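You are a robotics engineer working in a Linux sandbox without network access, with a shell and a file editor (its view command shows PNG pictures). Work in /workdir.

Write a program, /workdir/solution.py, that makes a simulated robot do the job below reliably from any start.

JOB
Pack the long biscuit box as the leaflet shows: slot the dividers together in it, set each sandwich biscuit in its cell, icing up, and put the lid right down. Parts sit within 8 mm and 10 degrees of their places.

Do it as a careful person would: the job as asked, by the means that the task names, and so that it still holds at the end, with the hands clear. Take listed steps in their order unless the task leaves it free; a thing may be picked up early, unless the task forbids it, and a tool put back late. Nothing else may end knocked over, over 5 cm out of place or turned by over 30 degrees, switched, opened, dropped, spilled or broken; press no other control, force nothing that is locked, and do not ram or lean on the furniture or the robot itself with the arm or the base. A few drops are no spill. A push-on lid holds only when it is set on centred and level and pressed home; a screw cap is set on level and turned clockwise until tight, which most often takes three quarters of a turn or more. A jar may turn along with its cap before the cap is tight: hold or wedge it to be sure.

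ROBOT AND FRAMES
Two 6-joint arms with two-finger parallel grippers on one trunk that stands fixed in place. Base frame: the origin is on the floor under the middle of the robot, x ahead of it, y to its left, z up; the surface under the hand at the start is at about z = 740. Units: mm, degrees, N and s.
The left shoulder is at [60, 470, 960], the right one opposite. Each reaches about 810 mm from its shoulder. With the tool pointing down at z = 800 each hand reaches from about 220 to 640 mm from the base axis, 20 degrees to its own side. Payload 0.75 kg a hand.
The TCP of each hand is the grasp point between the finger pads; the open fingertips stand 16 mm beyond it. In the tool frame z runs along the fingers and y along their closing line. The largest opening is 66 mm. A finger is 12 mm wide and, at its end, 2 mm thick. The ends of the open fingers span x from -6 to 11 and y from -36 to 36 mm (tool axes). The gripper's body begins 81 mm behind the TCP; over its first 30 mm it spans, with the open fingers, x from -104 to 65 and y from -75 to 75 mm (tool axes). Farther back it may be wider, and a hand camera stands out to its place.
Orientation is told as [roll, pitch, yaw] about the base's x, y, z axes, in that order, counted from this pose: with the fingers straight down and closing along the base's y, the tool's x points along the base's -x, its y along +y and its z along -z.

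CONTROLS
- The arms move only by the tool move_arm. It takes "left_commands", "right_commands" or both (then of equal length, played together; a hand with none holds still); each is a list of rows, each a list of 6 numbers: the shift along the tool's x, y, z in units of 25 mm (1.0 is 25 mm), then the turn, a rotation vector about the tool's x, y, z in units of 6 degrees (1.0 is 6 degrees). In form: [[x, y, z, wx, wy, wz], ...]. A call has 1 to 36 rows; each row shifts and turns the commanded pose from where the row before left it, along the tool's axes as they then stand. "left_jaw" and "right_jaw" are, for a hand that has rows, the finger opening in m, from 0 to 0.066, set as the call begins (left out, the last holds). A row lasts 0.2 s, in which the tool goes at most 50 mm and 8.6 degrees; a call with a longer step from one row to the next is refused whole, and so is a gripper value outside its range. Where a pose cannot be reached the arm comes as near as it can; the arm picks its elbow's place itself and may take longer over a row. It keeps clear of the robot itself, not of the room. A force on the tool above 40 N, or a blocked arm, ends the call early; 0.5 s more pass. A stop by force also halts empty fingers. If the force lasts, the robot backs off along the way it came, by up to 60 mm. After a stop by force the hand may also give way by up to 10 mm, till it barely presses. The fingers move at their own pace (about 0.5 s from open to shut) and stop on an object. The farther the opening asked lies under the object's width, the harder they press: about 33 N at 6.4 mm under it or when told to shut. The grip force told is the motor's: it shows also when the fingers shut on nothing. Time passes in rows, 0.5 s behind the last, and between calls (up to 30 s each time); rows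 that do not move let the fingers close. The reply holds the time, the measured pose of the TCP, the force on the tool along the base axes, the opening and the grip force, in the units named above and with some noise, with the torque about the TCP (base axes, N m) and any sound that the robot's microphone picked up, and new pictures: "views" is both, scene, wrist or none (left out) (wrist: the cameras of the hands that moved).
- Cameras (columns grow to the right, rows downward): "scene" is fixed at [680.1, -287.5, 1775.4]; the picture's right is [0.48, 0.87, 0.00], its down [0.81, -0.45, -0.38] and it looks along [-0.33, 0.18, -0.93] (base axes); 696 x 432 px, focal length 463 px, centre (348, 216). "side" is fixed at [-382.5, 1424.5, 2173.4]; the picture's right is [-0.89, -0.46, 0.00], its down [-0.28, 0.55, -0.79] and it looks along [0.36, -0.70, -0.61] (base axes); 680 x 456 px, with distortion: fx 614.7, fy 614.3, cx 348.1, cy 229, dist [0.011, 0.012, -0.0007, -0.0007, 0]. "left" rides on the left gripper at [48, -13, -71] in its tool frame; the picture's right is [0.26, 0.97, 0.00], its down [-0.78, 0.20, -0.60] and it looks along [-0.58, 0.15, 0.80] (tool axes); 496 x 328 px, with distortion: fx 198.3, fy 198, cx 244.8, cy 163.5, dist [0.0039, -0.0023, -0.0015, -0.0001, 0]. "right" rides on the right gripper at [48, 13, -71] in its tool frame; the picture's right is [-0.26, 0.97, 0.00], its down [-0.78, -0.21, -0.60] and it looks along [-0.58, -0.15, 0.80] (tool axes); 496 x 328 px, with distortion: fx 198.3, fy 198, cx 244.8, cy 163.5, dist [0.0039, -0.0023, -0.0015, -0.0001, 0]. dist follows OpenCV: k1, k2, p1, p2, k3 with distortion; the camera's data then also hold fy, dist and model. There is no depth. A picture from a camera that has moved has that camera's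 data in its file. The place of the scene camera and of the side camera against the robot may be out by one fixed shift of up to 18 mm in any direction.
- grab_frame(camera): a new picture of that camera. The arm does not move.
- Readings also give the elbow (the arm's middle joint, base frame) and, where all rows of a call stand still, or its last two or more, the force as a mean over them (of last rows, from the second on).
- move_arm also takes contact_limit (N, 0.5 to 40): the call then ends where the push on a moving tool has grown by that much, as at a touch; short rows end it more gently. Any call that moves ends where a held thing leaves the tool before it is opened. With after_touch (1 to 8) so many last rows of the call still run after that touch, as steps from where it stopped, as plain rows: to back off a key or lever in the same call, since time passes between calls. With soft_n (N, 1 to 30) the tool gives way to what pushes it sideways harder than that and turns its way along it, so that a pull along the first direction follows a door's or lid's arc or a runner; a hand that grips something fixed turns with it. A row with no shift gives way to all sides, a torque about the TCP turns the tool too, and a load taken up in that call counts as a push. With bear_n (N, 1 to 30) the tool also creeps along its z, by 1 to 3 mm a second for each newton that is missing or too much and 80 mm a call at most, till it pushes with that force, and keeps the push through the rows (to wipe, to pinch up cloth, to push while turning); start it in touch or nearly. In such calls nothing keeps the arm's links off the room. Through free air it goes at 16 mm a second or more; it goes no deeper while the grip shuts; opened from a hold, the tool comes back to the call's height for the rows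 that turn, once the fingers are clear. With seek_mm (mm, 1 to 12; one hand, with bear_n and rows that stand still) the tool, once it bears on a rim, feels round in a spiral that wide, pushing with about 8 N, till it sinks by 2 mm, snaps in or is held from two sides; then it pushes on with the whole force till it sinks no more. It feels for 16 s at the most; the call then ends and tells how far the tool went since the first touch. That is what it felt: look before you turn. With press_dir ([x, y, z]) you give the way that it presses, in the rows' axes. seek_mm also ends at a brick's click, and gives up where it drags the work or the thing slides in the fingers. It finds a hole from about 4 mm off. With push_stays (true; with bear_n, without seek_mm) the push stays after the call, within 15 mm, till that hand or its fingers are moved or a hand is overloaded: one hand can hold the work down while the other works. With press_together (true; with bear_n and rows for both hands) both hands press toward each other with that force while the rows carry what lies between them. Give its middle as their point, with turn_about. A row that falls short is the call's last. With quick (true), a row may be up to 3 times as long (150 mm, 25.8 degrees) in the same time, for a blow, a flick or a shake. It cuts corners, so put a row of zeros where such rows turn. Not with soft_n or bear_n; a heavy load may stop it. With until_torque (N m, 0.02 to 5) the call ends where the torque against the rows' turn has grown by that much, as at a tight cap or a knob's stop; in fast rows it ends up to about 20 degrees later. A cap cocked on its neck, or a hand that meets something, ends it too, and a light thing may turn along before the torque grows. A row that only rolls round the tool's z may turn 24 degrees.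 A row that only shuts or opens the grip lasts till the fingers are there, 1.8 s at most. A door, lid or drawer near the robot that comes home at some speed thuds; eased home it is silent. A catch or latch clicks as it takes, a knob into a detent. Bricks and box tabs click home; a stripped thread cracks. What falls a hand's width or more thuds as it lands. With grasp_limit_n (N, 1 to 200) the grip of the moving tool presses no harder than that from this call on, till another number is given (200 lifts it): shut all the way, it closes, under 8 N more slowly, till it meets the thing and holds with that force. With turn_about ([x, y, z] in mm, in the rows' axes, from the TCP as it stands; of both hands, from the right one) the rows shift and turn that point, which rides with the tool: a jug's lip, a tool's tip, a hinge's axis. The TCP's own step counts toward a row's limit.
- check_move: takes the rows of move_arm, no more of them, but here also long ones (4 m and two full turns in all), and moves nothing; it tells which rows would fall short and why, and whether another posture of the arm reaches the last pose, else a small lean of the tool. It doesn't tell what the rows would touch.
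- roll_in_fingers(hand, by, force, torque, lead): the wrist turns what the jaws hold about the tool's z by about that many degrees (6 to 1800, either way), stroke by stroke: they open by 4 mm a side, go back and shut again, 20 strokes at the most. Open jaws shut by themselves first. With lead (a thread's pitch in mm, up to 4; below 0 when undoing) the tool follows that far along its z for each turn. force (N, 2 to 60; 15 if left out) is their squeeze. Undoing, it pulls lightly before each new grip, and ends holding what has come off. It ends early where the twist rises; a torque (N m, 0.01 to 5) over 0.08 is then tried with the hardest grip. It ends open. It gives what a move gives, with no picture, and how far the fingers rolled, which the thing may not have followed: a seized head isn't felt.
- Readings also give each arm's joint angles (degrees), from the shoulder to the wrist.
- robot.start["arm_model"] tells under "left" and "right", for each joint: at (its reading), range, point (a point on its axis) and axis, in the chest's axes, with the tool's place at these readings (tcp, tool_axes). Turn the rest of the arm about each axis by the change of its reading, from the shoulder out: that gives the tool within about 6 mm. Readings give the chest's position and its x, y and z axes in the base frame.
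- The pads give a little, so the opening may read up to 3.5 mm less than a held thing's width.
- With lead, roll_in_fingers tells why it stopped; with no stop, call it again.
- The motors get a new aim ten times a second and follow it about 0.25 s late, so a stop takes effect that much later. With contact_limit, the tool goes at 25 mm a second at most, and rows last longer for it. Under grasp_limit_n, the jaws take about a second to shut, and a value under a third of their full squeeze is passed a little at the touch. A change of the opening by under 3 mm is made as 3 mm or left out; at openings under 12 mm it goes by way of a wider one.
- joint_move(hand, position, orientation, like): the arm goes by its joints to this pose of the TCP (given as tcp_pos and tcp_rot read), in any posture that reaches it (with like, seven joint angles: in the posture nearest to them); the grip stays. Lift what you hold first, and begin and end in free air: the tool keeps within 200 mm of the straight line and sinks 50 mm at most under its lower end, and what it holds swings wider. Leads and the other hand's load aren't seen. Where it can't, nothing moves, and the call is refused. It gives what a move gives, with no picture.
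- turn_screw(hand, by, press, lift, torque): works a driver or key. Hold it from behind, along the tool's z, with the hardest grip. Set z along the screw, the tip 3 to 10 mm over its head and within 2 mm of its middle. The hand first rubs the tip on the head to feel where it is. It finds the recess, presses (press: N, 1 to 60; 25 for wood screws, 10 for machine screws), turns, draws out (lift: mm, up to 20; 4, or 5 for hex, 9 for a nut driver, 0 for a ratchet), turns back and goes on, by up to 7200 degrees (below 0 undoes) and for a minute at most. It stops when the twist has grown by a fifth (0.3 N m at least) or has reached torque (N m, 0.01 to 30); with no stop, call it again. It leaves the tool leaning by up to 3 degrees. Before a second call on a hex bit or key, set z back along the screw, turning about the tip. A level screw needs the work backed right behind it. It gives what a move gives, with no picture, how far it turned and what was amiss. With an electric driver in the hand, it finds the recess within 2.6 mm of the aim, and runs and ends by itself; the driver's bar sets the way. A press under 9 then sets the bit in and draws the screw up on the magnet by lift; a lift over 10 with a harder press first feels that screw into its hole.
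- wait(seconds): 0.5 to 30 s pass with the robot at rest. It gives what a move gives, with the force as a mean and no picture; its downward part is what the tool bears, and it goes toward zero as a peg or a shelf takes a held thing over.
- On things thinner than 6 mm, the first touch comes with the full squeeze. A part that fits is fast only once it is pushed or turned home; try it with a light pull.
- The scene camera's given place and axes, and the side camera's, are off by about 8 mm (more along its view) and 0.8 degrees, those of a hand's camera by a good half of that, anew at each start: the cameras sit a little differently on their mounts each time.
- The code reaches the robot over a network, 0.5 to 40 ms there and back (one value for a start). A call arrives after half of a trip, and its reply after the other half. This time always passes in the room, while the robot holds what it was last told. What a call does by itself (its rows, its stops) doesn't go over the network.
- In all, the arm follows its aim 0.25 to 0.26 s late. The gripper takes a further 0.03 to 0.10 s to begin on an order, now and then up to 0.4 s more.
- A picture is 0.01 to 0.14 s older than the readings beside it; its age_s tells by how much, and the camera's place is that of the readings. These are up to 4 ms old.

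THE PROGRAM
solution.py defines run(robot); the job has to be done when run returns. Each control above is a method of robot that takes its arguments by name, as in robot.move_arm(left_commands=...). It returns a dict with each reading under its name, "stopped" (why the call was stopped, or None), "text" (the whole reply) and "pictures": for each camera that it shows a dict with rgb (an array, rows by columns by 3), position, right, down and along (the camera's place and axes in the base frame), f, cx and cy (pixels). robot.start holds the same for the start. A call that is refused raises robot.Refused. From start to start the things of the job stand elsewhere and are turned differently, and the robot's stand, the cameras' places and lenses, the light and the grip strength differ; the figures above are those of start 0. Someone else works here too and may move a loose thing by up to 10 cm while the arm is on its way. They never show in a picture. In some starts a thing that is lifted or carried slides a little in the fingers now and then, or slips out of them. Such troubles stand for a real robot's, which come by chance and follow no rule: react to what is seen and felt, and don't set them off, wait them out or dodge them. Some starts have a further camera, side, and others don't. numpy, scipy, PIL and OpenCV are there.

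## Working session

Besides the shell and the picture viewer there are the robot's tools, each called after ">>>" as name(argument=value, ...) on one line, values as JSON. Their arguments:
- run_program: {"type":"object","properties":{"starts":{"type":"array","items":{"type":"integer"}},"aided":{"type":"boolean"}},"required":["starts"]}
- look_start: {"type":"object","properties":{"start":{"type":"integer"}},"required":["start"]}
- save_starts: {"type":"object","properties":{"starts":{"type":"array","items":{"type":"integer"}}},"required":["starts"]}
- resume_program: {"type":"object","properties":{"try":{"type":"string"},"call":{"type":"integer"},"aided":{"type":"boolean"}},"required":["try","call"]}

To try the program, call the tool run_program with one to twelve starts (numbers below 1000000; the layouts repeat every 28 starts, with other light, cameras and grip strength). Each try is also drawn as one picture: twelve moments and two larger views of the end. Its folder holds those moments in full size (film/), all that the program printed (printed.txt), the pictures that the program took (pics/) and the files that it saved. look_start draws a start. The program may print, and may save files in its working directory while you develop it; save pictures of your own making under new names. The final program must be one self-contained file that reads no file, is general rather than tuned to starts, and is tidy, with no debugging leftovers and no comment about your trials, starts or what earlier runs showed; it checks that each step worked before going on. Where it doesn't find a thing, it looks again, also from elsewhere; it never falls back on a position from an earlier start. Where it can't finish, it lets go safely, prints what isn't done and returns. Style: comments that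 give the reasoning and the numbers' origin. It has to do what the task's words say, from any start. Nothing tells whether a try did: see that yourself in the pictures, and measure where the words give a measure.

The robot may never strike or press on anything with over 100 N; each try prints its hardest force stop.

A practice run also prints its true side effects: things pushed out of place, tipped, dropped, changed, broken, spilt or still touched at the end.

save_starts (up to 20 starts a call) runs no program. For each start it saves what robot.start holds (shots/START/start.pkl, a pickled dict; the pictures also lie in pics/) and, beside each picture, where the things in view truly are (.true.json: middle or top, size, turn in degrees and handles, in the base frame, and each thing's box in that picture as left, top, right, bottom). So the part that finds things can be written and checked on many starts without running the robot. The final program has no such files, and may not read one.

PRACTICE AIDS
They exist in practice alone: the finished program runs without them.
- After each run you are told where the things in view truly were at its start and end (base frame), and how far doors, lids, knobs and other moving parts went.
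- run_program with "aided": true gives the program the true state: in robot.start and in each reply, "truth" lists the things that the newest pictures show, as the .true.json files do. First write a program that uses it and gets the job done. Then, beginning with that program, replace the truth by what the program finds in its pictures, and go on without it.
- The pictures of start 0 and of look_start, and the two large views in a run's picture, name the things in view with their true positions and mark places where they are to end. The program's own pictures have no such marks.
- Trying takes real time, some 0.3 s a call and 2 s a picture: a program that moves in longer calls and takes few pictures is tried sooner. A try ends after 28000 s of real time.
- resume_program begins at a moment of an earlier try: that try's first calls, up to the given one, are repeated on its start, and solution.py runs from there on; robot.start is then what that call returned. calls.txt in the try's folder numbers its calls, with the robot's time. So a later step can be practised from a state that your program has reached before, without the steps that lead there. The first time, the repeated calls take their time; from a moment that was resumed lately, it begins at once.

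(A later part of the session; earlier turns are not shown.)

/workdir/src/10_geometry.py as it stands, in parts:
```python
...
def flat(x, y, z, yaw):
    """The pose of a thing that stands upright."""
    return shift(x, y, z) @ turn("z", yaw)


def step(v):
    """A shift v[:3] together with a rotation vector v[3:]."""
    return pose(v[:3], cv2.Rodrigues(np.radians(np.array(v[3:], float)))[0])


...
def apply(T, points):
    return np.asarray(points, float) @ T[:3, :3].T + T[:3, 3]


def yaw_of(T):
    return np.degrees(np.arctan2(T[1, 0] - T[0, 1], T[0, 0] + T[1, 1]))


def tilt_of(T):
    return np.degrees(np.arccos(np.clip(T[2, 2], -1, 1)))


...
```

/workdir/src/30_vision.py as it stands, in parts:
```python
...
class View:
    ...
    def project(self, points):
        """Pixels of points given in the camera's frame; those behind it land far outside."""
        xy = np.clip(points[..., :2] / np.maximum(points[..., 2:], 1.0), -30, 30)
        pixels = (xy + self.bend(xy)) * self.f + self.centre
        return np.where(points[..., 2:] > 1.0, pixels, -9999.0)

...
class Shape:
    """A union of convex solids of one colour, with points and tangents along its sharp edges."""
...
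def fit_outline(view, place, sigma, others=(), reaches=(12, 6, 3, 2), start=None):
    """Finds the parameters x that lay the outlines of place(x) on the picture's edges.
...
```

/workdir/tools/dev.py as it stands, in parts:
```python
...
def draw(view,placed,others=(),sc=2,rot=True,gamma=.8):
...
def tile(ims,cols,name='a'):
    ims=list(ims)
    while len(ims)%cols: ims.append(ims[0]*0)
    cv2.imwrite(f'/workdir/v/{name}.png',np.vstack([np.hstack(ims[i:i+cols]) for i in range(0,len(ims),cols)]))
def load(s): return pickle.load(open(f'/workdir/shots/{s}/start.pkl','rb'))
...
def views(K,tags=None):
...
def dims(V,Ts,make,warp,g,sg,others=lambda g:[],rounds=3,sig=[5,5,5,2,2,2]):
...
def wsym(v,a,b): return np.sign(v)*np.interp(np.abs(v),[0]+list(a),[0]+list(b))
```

View /workdir/v/a.png

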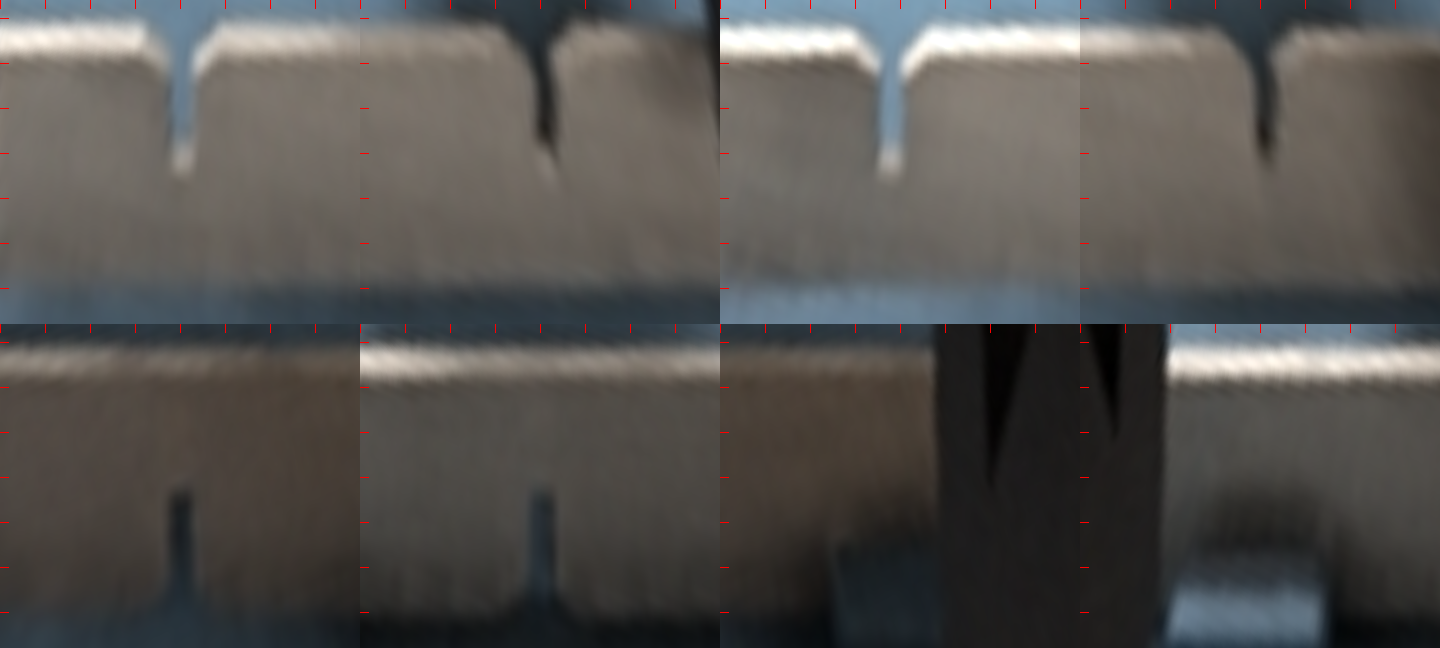

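View /workdir/v/b.png

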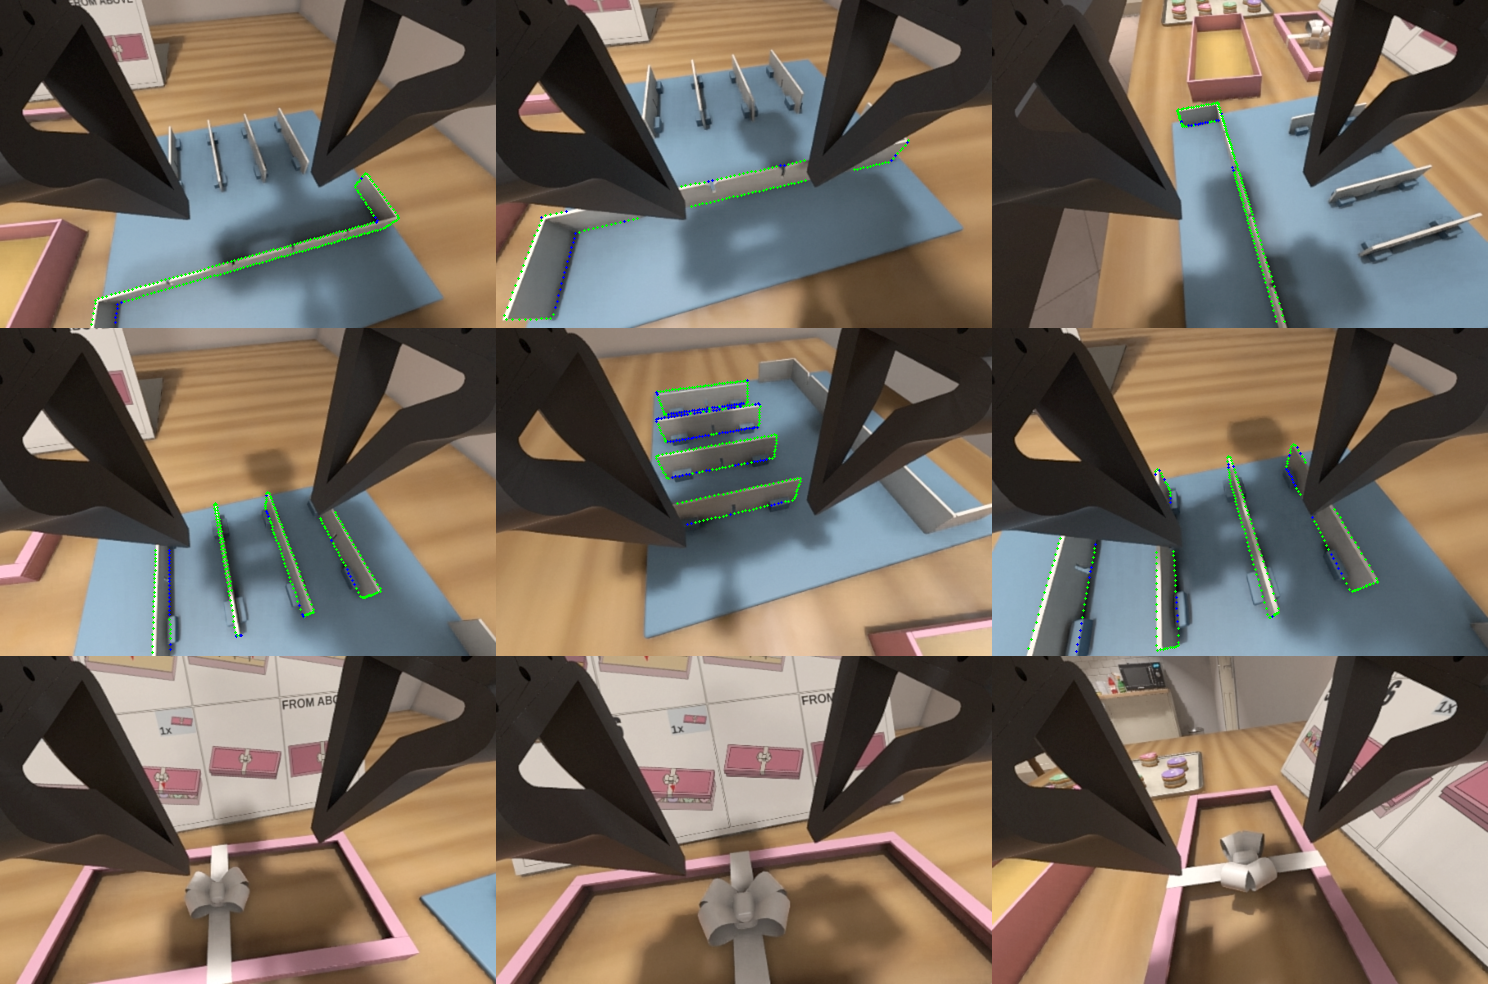

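```bash
cd /workdir; cat >> tools/dev.py <<'E'
def rect(v,T,o,ex,ey,w,h,sc):
    U,W=np.meshgrid(np.arange(int(w*sc))/sc,np.arange(int(h*sc))/sc);P=np.array(o)+U[...,None]*ex+W[...,None]*ey
    px=v.project(apply(T,P)).astype(np.float32);return cv2.remap(v.rgb[...,::-1],px,None,cv2.INTER_CUBIC).clip(0,255).astype(np.uint8)
E
cat > tools/t7.py <<'E'
exec(open('/workdir/tools/dev.py').read())
K=pickle.load(open('runs/010_start0/keep.pkl','rb'))
def mk(g):
    w,l,H,f,t=g;c=[(1,1),(1,-1),(-1,-1),(-1,1)]
    def bar(a,b,i,z0): return np.array([(x*(w-d),y*(l-d),z) for x,y in(a,b) for d in(0,i) for z in(z0,H)])
    return Shape('pink',[bar(c[i],c[i-1],t,0) for i in range(4)]+[bar(c[i],c[i-1],f,H-1.5) for i in range(4)])
def warp(p,a,b): return np.stack([wsym(p[:,i],[a[i]-a[3],a[i]-a[4],a[i]],[b[i]-b[3],b[i]-b[4],b[i]]) for i in(0,1)]+[np.interp(p[:,2],[0,a[2]-1.5,a[2]],[0,b[2]-1.5,b[2]])],1)
V=views(K,['lid']);g=[57,135,16,11,2];S=mk(g);B=flat(575,-136,740,-8);Ts=[]
for v in V:
    f=fit_outline(v,lambda x:[(S,inv(v.T@step(x))@B)],[8,8,8,2,2,2],reaches=(24,20,14,10,6,3,2));Ts.append(inv(v.T@step(f.x))@B);print(f.x,f.matched,round(f.share,2))
g,Ts=dims(V,Ts,mk,warp,g,[3,.01,4,3,2],rounds=7)
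for v,T in zip(V,Ts): W=v.T@T;print(W[:3,3],yaw_of(W),tilt_of(W))
ims=[rect(V[i],Ts[i],[40,40,g[2]+10],[0,-1,0],[-1,0,0],80,80,4.5) for i in(2,6,5)]+[rect(V[i],Ts[i],[0,40,g[2]+50],[0,-1,0],[0,0,-1],80,80,4.5) for i in(6,)]
for im in ims:
    for k in range(0,80,10): cv2.line(im,(int(k*4.5),0),(int(k*4.5),8),(0,0,255));cv2.line(im,(0,int(k*4.5)),(8,int(k*4.5)),(0,0,255))
a=np.hstack(ims);b=np.hstack([draw(V[i],[(mk(g),Ts[i])],sc=1) for i in(0,3,4)]);tile([np.vstack([a,b[:,:a.shape[1]]])],1)
V=views(K,['bis']);ims=[]
for (x,y),vs in (((370,106),(3,7)),((377,238),(4,2)),((374,172),(2,7)),((308,176),(1,7)),((505,165),(5,6)),((502,99),(5,6))):
    for i in vs: ims.append(rect(V[i],inv(V[i].T),[x+30,y+30,765],[0,-1,0],[-1,0,0],60,60,4))
tile(ims,6,'b')
E
python3 tools/t7.py
```

```text
[-3.84  8.36  8.17 -0.55 -0.79 -0.39] 476 0.88
[-4.02  6.03  8.58 -0.76 -0.52 -0.49] 400 0.8
[-3.97  3.27  7.98 -1.05 -0.19 -0.64] 222 0.61
[-12.57   3.79   3.28   0.55  -0.34  -0.67] 455 0.79
[-10.5   -3.21  -3.22   1.14  -0.74  -0.6 ] 511 0.88
[-10.64  -3.98  -4.44   1.05  -0.63  -0.77] 383 0.84
[-5.34  4.36  9.37 -0.74  0.29 -0.52] 322 0.75
[ 56.99 135.    17.63  10.66   1.92] med 0.163 bias -0.005
[ 56.95 135.    18.45  10.4    1.65] med 0.134 bias 0.004
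[ 56.96 135.    18.54  10.33   1.78] med 0.102 bias -0.012
[ 56.96 135.    18.54  10.31   1.82] med 0.095 bias -0.011
[ 56.96 135.    18.54  10.31   1.82] med 0.091 bias -0.009
[ 56.96 135.    18.54  10.31   1.82] med 0.089 bias -0.009
[ 56.96 135.    18.55  10.31   1.81] med 0.089 bias -0.01
sd [0.1  0.01 0.22 0.06 0.22]
[ 563.78 -125.12  738.99] -7.850901260261003 1.3052132507477832
[ 564.67 -126.78  738.73] -8.011072143311457 1.2369190547789055
[ 565.76 -128.29  738.55] -8.122030064470085 1.2049003298300573
[ 565.01 -125.4   740.13] -8.197899815361833 1.4200136658714706
[ 564.1  -124.51  741.04] -7.9761669077852755 1.3562018431812208
[ 564.64 -124.76  741.37] -8.010538936526428 1.3938689867101108
[ 565.93 -129.59  738.  ] -8.315833763425497 1.0919948334625593
```

View /workdir/v/a.png

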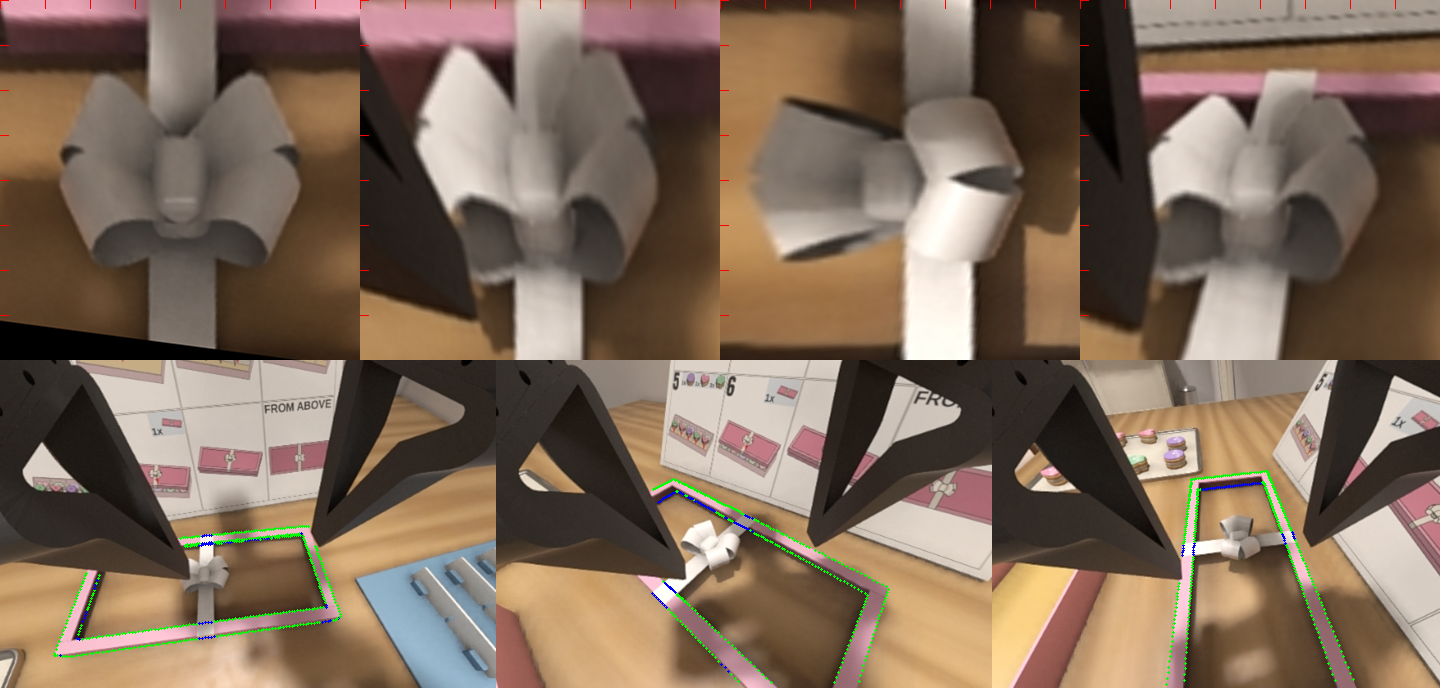

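View /workdir/v/b.png

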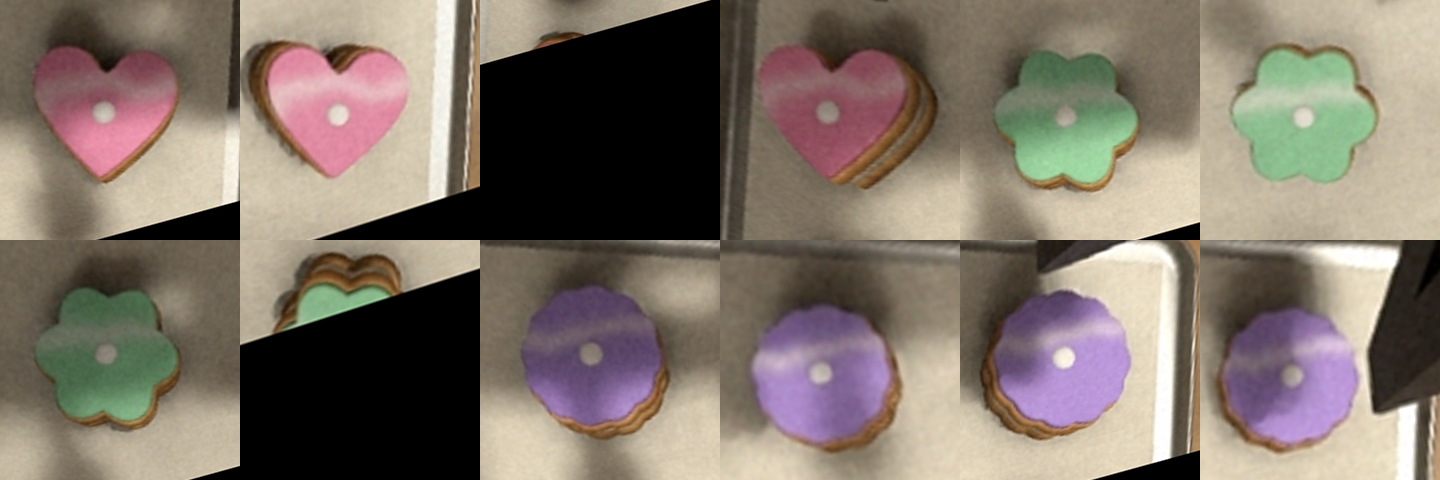

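```bash
cd /workdir; ls; ls src tools runs; cat src/10_geometry.py src/20_arm.py
```

```text
pics
runs
shots
solution.py
src
start0
tools
v
runs:
002_start1
004_start0
005_start0
006_start0
007_start0
008_start0
008_start12
008_start3
009_start0
009_start12
010_start0

src:
10_geometry.py
20_arm.py
30_vision.py
40_hand.py

tools:
base.py
dev.py
e1.py
e2.py
e3.py
e4.py
e5.py
e6.py
geo.py
kin0.py
mont.py
sum.py
t1.py
t2.py
t3.py
t4.py
t5.py
t6.py
t7.py
truth.py
import itertools

import cv2
import numpy as np
from scipy.optimize import least_squares
from scipy.spatial import ConvexHull
from scipy.spatial.transform import Rotation

# ---------------------------------------------------------------------------------------------
# Poses are 4 x 4 matrices, lengths are in mm and angles in degrees.
# ---------------------------------------------------------------------------------------------

TABLE = 740.0


def pose(position=(0, 0, 0), rotation=None):
    T = np.eye(4)
    T[:3, 3] = position
    if rotation is not None:
        T[:3, :3] = rotation
    return T


def turn(axis, degrees):
    """A turn about the axis 'x', 'y' or 'z'."""
    c, s = np.cos(np.radians(degrees)), np.sin(np.radians(degrees))
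    i, j = {"x": (1, 2), "y": (2, 0), "z": (0, 1)}[axis]
    T = np.eye(4)
    T[i, i], T[i, j], T[j, i], T[j, j] = c, -s, s, c
    return T


def shift(x=0.0, y=0.0, z=0.0):
    return pose((x, y, z))


def flat(x, y, z, yaw):
    """The pose of a thing that stands upright."""
    return shift(x, y, z) @ turn("z", yaw)


def step(v):
    """A shift v[:3] together with a rotation vector v[3:]."""
    return pose(v[:3], cv2.Rodrigues(np.radians(np.array(v[3:], float)))[0])


def unstep(T):
    return np.r_[T[:3, 3], Rotation.from_matrix(T[:3, :3]).as_rotvec(degrees=True)]


def inv(T):
    return pose(-T[:3, :3].T @ T[:3, 3], T[:3, :3].T)


def apply(T, points):
    return np.asarray(points, float) @ T[:3, :3].T + T[:3, 3]


def yaw_of(T):
    return np.degrees(np.arctan2(T[1, 0] - T[0, 1], T[0, 0] + T[1, 1]))


def tilt_of(T):
    return np.degrees(np.arccos(np.clip(T[2, 2], -1, 1)))


def wrap(angle, period=360.0):
    return (angle + period / 2) % period - period / 2


def norm(v):
    return np.linalg.norm(v, axis=-1)


def apart(A, B):
    """The distance between two poses as seen from above."""
    return norm(A[:2, 3] - B[:2, 3])


# Fingers straight down and closing along y, the hand's camera on the robot's side.
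DOWN = np.diag([-1.0, 1.0, -1.0, 1.0])

# ---------------------------------------------------------------------------------------------
# The arm, from robot.start["arm_model"]: waist, shoulder, elbow and a three-axis wrist.
# ---------------------------------------------------------------------------------------------

SHOULDER = {"left": np.array([60.0, 470.0, 960.0]), "right": np.array([60.0, -470.0, 960.0])}
UPPER_ARM = np.hypot(59.55, 300.0)
ELBOW_CRANK = np.degrees(np.arctan2(59.55, 300.0))
FOREARM = 300.0
WRIST_TO_TCP = 199.8


def forward(side, q):
    return (pose(SHOULDER[side]) @ turn("z", q[0]) @ turn("y", q[1]) @ shift(59.55, 0, 300.0)
            @ turn("y", q[2]) @ shift(z=FOREARM) @ turn("z", q[3]) @ turn("y", q[4])
            @ turn("z", q[5]) @ shift(z=WRIST_TO_TCP))


def stretch(side, T):
    """The distance from the shoulder to the wrist; the arm is straight at 606."""
    return norm(T[:3, 3] - WRIST_TO_TCP * T[:3, 2] - SHOULDER[side])


def joints(side, T):
    """The joint angles for a tool pose, elbow up; beyond reach, those of the straight arm."""
    wrist = T[:3, 3] - WRIST_TO_TCP * T[:3, 2] - SHOULDER[side]
    d = np.clip(norm(wrist), 100.0, UPPER_ARM + FOREARM - 0.01)
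    waist = np.degrees(np.arctan2(wrist[1], wrist[0]))
    lean = np.degrees(np.arctan2(norm(wrist[:2]), wrist[2]))
    upper = lean - np.degrees(np.arccos((UPPER_ARM ** 2 + d * d - FOREARM ** 2) / (2 * UPPER_ARM * d)))
    fore = lean + np.degrees(np.arccos((FOREARM ** 2 + d * d - UPPER_ARM ** 2) / (2 * FOREARM * d)))
    M = (turn("z", waist) @ turn("y", fore)).T @ T
    hand = np.degrees([np.arctan2(M[1, 2], M[0, 2]), np.arccos(np.clip(M[2, 2], -1, 1)),
                       np.arctan2(M[2, 1], -M[2, 0])])
    return np.r_[waist, upper - ELBOW_CRANK, fore - upper + ELBOW_CRANK, hand]
```

```bash
cd /workdir; cat src/30_vision.py src/40_hand.py
```

```text
# ---------------------------------------------------------------------------------------------
# Seeing: a thing is located by laying its model's outline on the colour edges in a picture.
# ---------------------------------------------------------------------------------------------


def ramp(value, low, high):
    return np.clip((value - low) / (high - low), 0, 1)


def colour_share(rgb, colour):
    """How surely (0 to 1) each pixel has this colour.

    Log ratios of the channels don't change with shade. In (log R/G, log B/G) the materials lie
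    at: pink card (0.45, 0.08), wood (0.3, -0.45), gold floor (0.27, -0.65), white card (0, -0.05),
    mat (-0.28, 0.16), green icing (-0.3, -0.2), lilac icing (0.15, 0.33), rose icing (0.42, 0.15).
    """
    lit = rgb.max(axis=-1)
    if colour == "dark":
        return 1 - ramp(np.log(lit + 4), np.log(35), np.log(130))
    red = np.log((rgb[..., 0] + 4) / (rgb[..., 1] + 4))
    blue = np.log((rgb[..., 2] + 4) / (rgb[..., 1] + 4))
    if colour == "pink":
        return ramp(red + blue, -0.05, 0.4) * ramp(red - blue, -0.05, 0.1)
    if colour == "rose":
        return ramp(red + 1.5 * blue, -0.05, 0.45) * ramp(red - blue, -0.05, 0.1)
    if colour == "lilac":
        return ramp(blue + 0.6 * red, 0.02, 0.3) * ramp(red - blue, 0.12, -0.04)
    if colour == "green":
        return ramp(-red - 0.25 * blue, -0.03, 0.25) * ramp(blue, 0.08, -0.02)
    if colour == "blue":
        return ramp(blue - red, 0.08, 0.35) * ramp(red, 0.0, -0.1)
    if colour == "wood":
        return ramp(red - blue, 0.15, 0.4) * ramp(red + blue, 0.2, 0.05) * ramp(red, 0.0, 0.1)
    # White card; its shaded faces pick up some colour from the gold floor or from the mat.
    return ramp(red - blue, 0.7, 0.3) * ramp(red - blue, -0.35, -0.05) * ramp(red + blue, 0.35, 0.1)


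class View:
    """One picture, its lens, and the pose T of the camera."""

    def __init__(self, picture):
        self.rgb = np.asarray(picture["rgb"], np.float32)
        self.smooth = cv2.GaussianBlur(self.rgb, (0, 0), 0.6)
        self.size = np.array(self.rgb.shape[1::-1])
        self.f = np.array([picture["f"], picture.get("fy", picture["f"])], float)
        self.centre = np.array([picture["cx"], picture["cy"]], float) - 0.5
        self.dist = np.array(picture.get("dist", np.zeros(5)), float)
        axes = np.array([picture["right"], picture["down"], picture["along"]], float).T
        self.T = pose(picture["position"], Rotation.from_matrix(axes).as_matrix())
        self.hidden = np.zeros(self.rgb.shape[:2], np.float32)
        self.shares = {}

    def bend(self, xy):
        k1, k2, p1, p2, k3 = self.dist
        x, y = xy[..., 0], xy[..., 1]
        r2 = np.minimum(x * x + y * y, 4.0)
        radial = r2 * (k1 + r2 * (k2 + r2 * k3))
        return np.stack([x * radial + 2 * p1 * x * y + p2 * (r2 + 2 * x * x),
                         y * radial + 2 * p2 * x * y + p1 * (r2 + 2 * y * y)], axis=-1)

    def project(self, points):
        """Pixels of points given in the camera's frame; those behind it land far outside."""
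        xy = np.clip(points[..., :2] / np.maximum(points[..., 2:], 1.0), -30, 30)
        pixels = (xy + self.bend(xy)) * self.f + self.centre
        return np.where(points[..., 2:] > 1.0, pixels, -9999.0)

    def rays(self, pixels):
        xy = (np.asarray(pixels, float) - self.centre) / self.f
        xy = xy - self.bend(xy)
        return np.concatenate([xy, np.ones_like(xy[..., :1])], axis=-1)

    def pixels(self, points):
        return self.project(apply(inv(self.T), points))

    def on_level(self, pixels, z):
        """Where the rays through these pixels meet the level z."""
        rays = self.rays(pixels) @ self.T[:3, :3].T
        return self.T[:3, 3] + rays * (z - self.T[2, 3]) / np.minimum(rays[..., 2:], -1e-3)

    def share(self, colour):
        if colour not in self.shares:
            self.shares[colour] = colour_share(self.smooth, colour).astype(np.float32)
        return self.shares[colour]

    def shows(self, pixels, margin=2):
        inside = ((pixels > margin) & (pixels < self.size - 1 - margin)).all(axis=-1)
        return inside & (sample(self.hidden, pixels) < 0.01)


def sample(image, pixels):
    """Bilinear samples of an image at any array of pixels."""
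    spots = np.asarray(pixels, np.float32).reshape(-1, 2)
    grid = np.zeros((len(spots) // 1024 + 1, 1024, 2), np.float32)
    grid.reshape(-1, 2)[:len(spots)] = spots
    values = cv2.remap(image, grid, None, cv2.INTER_LINEAR, borderMode=cv2.BORDER_REPLICATE)
    values = values.reshape((-1,) + image.shape[2:])[:len(spots)]
    return values.reshape(np.shape(pixels)[:-1] + image.shape[2:])


def block(x0, x1, y0, y1, z0, z1):
    return np.array(list(itertools.product((x0, x1), (y0, y1), (z0, z1))), float)


class Shape:
    """A union of convex solids of one colour, with points and tangents along its sharp edges."""

    def __init__(self, colour, solids, spacing=3.0):
        self.colour = colour
        self.corners = np.vstack(solids)
        self.planes, points, tangents = [], [], []
        for corners in solids:
            hull = ConvexHull(corners)
            self.planes.append(np.unique(hull.equations.round(5), axis=0))
            for face, others in enumerate(hull.neighbors):
                for k, other in enumerate(others):
                    if face < other and hull.equations[face, :3] @ hull.equations[other, :3] < 0.99:
                        a, b = corners[np.delete(hull.simplices[face], k)]
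                        count = max(1, int(norm(b - a) / spacing))
                        points += [a + (b - a) * (i + 0.5) / count for i in range(count)]
                        tangents += [(b - a) / norm(b - a)] * count
        self.points, self.tangents = np.array(points), np.array(tangents)

    def depth(self, T, rays):
        """The depth at which each of a camera's rays hits the shape posed at T before it."""
        eye, rays = inv(T)[:3, 3], rays @ T[:3, :3]
        nearest = np.full(len(rays), np.inf)
        for planes in self.planes:
            rate = planes[:, :3] @ rays.T
            rate[np.abs(rate) < 1e-9] = 1e-9
            reach = -(planes[:, :3] @ eye + planes[:, 3])[:, None] / rate
            enters = np.where(rate < 0, reach, -np.inf).max(axis=0)
            leaves = np.where(rate > 0, reach, np.inf).min(axis=0)
            nearest = np.where((enters < leaves) & (enters > 0), np.minimum(enters, nearest), nearest)
        return nearest

    def outline(self, view, T, others=()):
        """Edge points where the shape stands out against another colour in this view.

        T and the poses in others, a list of (shape, pose), are in the camera's frame. Each
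        tangent is signed so that normals() points away from the shape.
        """
        keep = view.shows(view.project(apply(T, self.points)))
        points, tangents = self.points[keep], self.tangents[keep]
        pixels, out = normals(view, T, points, tangents)
        depth = apply(T, points)[:, 2]
        beside = [view.rays(pixels + side * 0.3 * out) for side in (1, -1)]
        own = [self.depth(T, rays) for rays in beside]
        sign = np.where(own[0] > own[1], 1.0, -1.0)
        keep = (np.minimum(*own) > depth - 4) & (np.minimum(*own) < depth + 4) & (np.maximum(*own) > depth + 4)
        points, tangents = points[keep], (tangents * sign[:, None])[keep]
        return self.in_the_clear(view, T, points, tangents, others)

    def in_the_clear(self, view, T, points, tangents, others):
        """Drops the points that something covers or that lie before the shape's own colour."""
        pixels, out = normals(view, T, points, tangents)
        depth = apply(T, points)[:, 2]
        keep = view.shows(pixels)
        outside, inside = view.rays(pixels + 2.0 * out), view.rays(pixels - 1.0 * out)
        behind = self.depth(T, outside) if self.planes else np.full(len(points), np.inf)
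        alike = np.isfinite(behind)
        for shape, U in others:
            hit = shape.depth(U, outside)
            keep &= np.minimum(hit, shape.depth(U, inside)) > depth - 3
            alike = np.where(hit < behind, shape.colour in (self.colour, None), alike)
            behind = np.minimum(hit, behind)
        keep &= ~alike
        return points[keep], tangents[keep]


def normals(view, T, points, tangents):
    pixels = view.project(apply(T, points))
    along = view.project(apply(T, points + 0.2 * tangents)) - pixels
    along /= np.maximum(norm(along), 1e-9)[:, None]
    return pixels, np.stack([along[:, 1], -along[:, 0]], axis=-1)


def find_edges(view, colour, pixels, out, reach):
    """How far along each normal the colour ends (pixels), and how clearly (0 to 1)."""
    t = np.arange(-reach - 3, reach + 3.01, 0.5)
    along = out[:, ::-1] * (-1, 1)
    spots = (pixels[:, None, None] + t[:, None, None] * out[:, None, None]
             + np.array([-1.0, 0.0, 1.0])[:, None] * along[:, None, None])
    share = sample(view.share(colour), spots).mean(axis=2)
    free = view.shows(spots[:, :, 1], 0)
    drop = (share[:, 3:-9] - share[:, 9:-3]) * free[:, 3:-9] * free[:, 9:-3]
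    best = (drop * (1 - 0.4 * (t[6:-6] / reach) ** 2)).argmax(axis=1)
    rows = np.arange(len(pixels))
    clear = drop[rows, best]
    # The colour share leans toward the brighter side of an edge; the steepest change of the
    # raw colour nearby doesn't.
    rgb = sample(view.rgb, spots).mean(axis=2)
    near = rgb[rows[:, None], best[:, None] + np.arange(1, 12)]
    change = near[:, 2:4].mean(axis=1) - near[:, 7:9].mean(axis=1)
    slope = ((near[:, :-2] - near[:, 2:]) * change[:, None]).sum(axis=2)
    peak = slope[:, 1:-1].argmax(axis=1) + 1
    a, b, c = (slope[rows, peak + k] for k in (-1, 0, 1))
    fine = np.clip(0.5 * (a - c) / np.minimum(a - 2 * b + c, -1e-6), -0.7, 0.7)
    return t[best + 6] + 0.5 * (peak - 4 + fine), clear


class Fit:
    """The outcome of fit_outline."""

    def __init__(self, x, information, matched, expected):
        self.x, self.information = x, information
        self.matched, self.share = matched, matched / max(expected, 1)


def fit_outline(view, place, sigma, others=(), reaches=(12, 6, 3, 2), start=None):
    """Finds the parameters x that lay the outlines of place(x) on the picture's edges.

    place(x) lists (shape, pose in the camera's frame); x is expected within sigma of zero.
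    The search narrows through reaches (pixels), and stray edges are weighted out.
    """
    sigma = np.asarray(sigma, float)
    x = np.zeros(len(sigma)) if start is None else np.array(start, float)
    information, matched, expected = np.zeros((len(x), len(x))), 0, 0
    for reach in reaches:
        placed = place(x)
        found, expected = [], 0
        for i, (shape, T) in enumerate(placed):
            points, tangents = shape.outline(view, T, list(others) + placed[:i] + placed[i + 1:])
            pixels, out = normals(view, T, points, tangents)
            offset, clear = find_edges(view, shape.colour, pixels, out, reach)
            good = clear > 0.25
            found.append((points[good], out[good], (pixels + offset[:, None] * out)[good], clear[good]))
            expected += len(points)
        trust = np.concatenate([f[3] for f in found])
        if len(trust) < 6:
            return Fit(x, information * 0, 0, expected)

        def misses(v):
            return np.concatenate([((view.project(apply(T, points)) - edge) * out).sum(axis=1)
                                   for (_, T), (points, out, edge, _) in zip(place(v), found)])

        for scale in (reach / 2, reach / 4, reach / 6):
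            miss = misses(x)
            J = np.stack([(misses(x + 0.01 * e) - miss) / 0.01 for e in np.eye(len(x))], axis=1)
            # Neighbouring points share their errors, so each counts as if it were 1 px uncertain.
            weight = trust / (1 + (miss / max(scale, 0.5)) ** 2) ** 2
            information = J.T @ (J * weight[:, None])
            x = x - np.linalg.solve(information + np.diag(sigma ** -2.0),
                                    J.T @ (weight * miss) + x / sigma ** 2)
        matched = int((np.abs(misses(x)) < 1.0).sum())
    return Fit(x, information, matched, expected)


class Contour(Shape):
    """A shape whose outline is given point by point; its solids only serve to cover others."""

    def __init__(self, colour, solids, points, tangents, middle):
        super().__init__(colour, solids, spacing=100.0)
        self.points, self.tangents, self.middle = points, tangents, np.array(middle, float)

    def outline(self, view, T, others=()):
        pixels, out = normals(view, T, self.points, self.tangents)
        away = ((pixels - view.project(apply(T, self.middle))) * out).sum(axis=1)
        tangents = self.tangents * np.sign(np.median(away)) if self.closed else self.tangents * np.sign(away)[:, None]
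        depth = apply(T, self.points)[:, 2]
        keep = view.shows(pixels)
        for shape, U in others:
            keep &= shape.depth(U, view.rays(pixels)) > depth - 3
        return self.points[keep], tangents[keep]

    @property
    def closed(self):
        return self.colour != "dark"

# ---------------------------------------------------------------------------------------------
# The hand. Its finger was triangulated in the hand's camera at several openings: a wedge with a
# knuckle behind it. y counts outward from half the opening.
# ---------------------------------------------------------------------------------------------

TIP = 18.7
WEDGE = np.array([(x, y, z) for xs, ys, z in (((-3.4, 6.7), (0.15, 1.35), TIP),
                                              ((-19.9, 16.8), (4.45, 21.9), -30.0))
                  for x in xs for y in ys])
KNUCKLE = np.array([(x, y, z) for x, z in ((14.4, -29.4), (24.3, -42.3), (26.3, -49), (14.8, -66.5),
                                           (-21, -30), (-21, -75)) for y in (5.1, 26.1)])


def on_finger(points, side, opening):
    return (np.asarray(points) + (0, opening / 2, 0)) * (1, side, 1)


def finger(side, opening):
    """The three edges round a fingertip that the hand's camera sees against the background."""
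    wedge = on_finger(WEDGE, side, opening)
    points, tangents = [], []
    for a, b, parts in ((0, 4, np.linspace(0.03, 0.6, 16)), (3, 7, np.linspace(0.03, 0.5, 16)),
                        (0, 2, np.linspace(0.25, 0.75, 4))):
        points += [wedge[a] + (wedge[b] - wedge[a]) * part for part in parts]
        tangents += [(wedge[b] - wedge[a]) / norm(wedge[b] - wedge[a])] * len(parts)
    return Contour("dark", [wedge], np.array(points), np.array(tangents), wedge.mean(axis=0))


def hide_fingers(view, mount, opening):
    """Marks the pixels that the hand's own fingers cover."""
    mask = np.zeros(view.rgb.shape[:2], np.uint8)
    for piece, side in itertools.product((WEDGE, KNUCKLE), (1, -1)):
        corners = apply(inv(mount), on_finger(piece, side, opening))
        corners[:, 2] = np.maximum(corners[:, 2], 3.0)
        cv2.fillConvexPoly(mask, cv2.convexHull((view.project(corners) * 8).astype(np.int32)), 1, shift=3)
    view.hidden = cv2.dilate(mask, np.ones((3, 3), np.uint8)).astype(np.float32)


def find_mount(view, nominal, opening):
    """The camera's true pose in the tool's frame, from where the fingers show; None if they don't.

    The mount is out by some 4 mm and half a degree, so the search starts from several places.
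    """
    view.hidden[:] = 0
    fingers = [finger(side, opening) for side in (1, -1)]
    fits = [fit_outline(view, lambda x: [(f, inv(nominal @ step(x))) for f in fingers],
                        [4, 4, 5, 0.4, 0.4, 0.4], reaches=(12, 8, 4, 2, 2), start=start + (0, 0, 0, 0))
            for start in ((0, 0), (5, 0), (-5, 0), (0, 5), (0, -5))]
    best = max(fits, key=lambda fit: fit.matched)
    return (nominal @ step(best.x), best.share)
```

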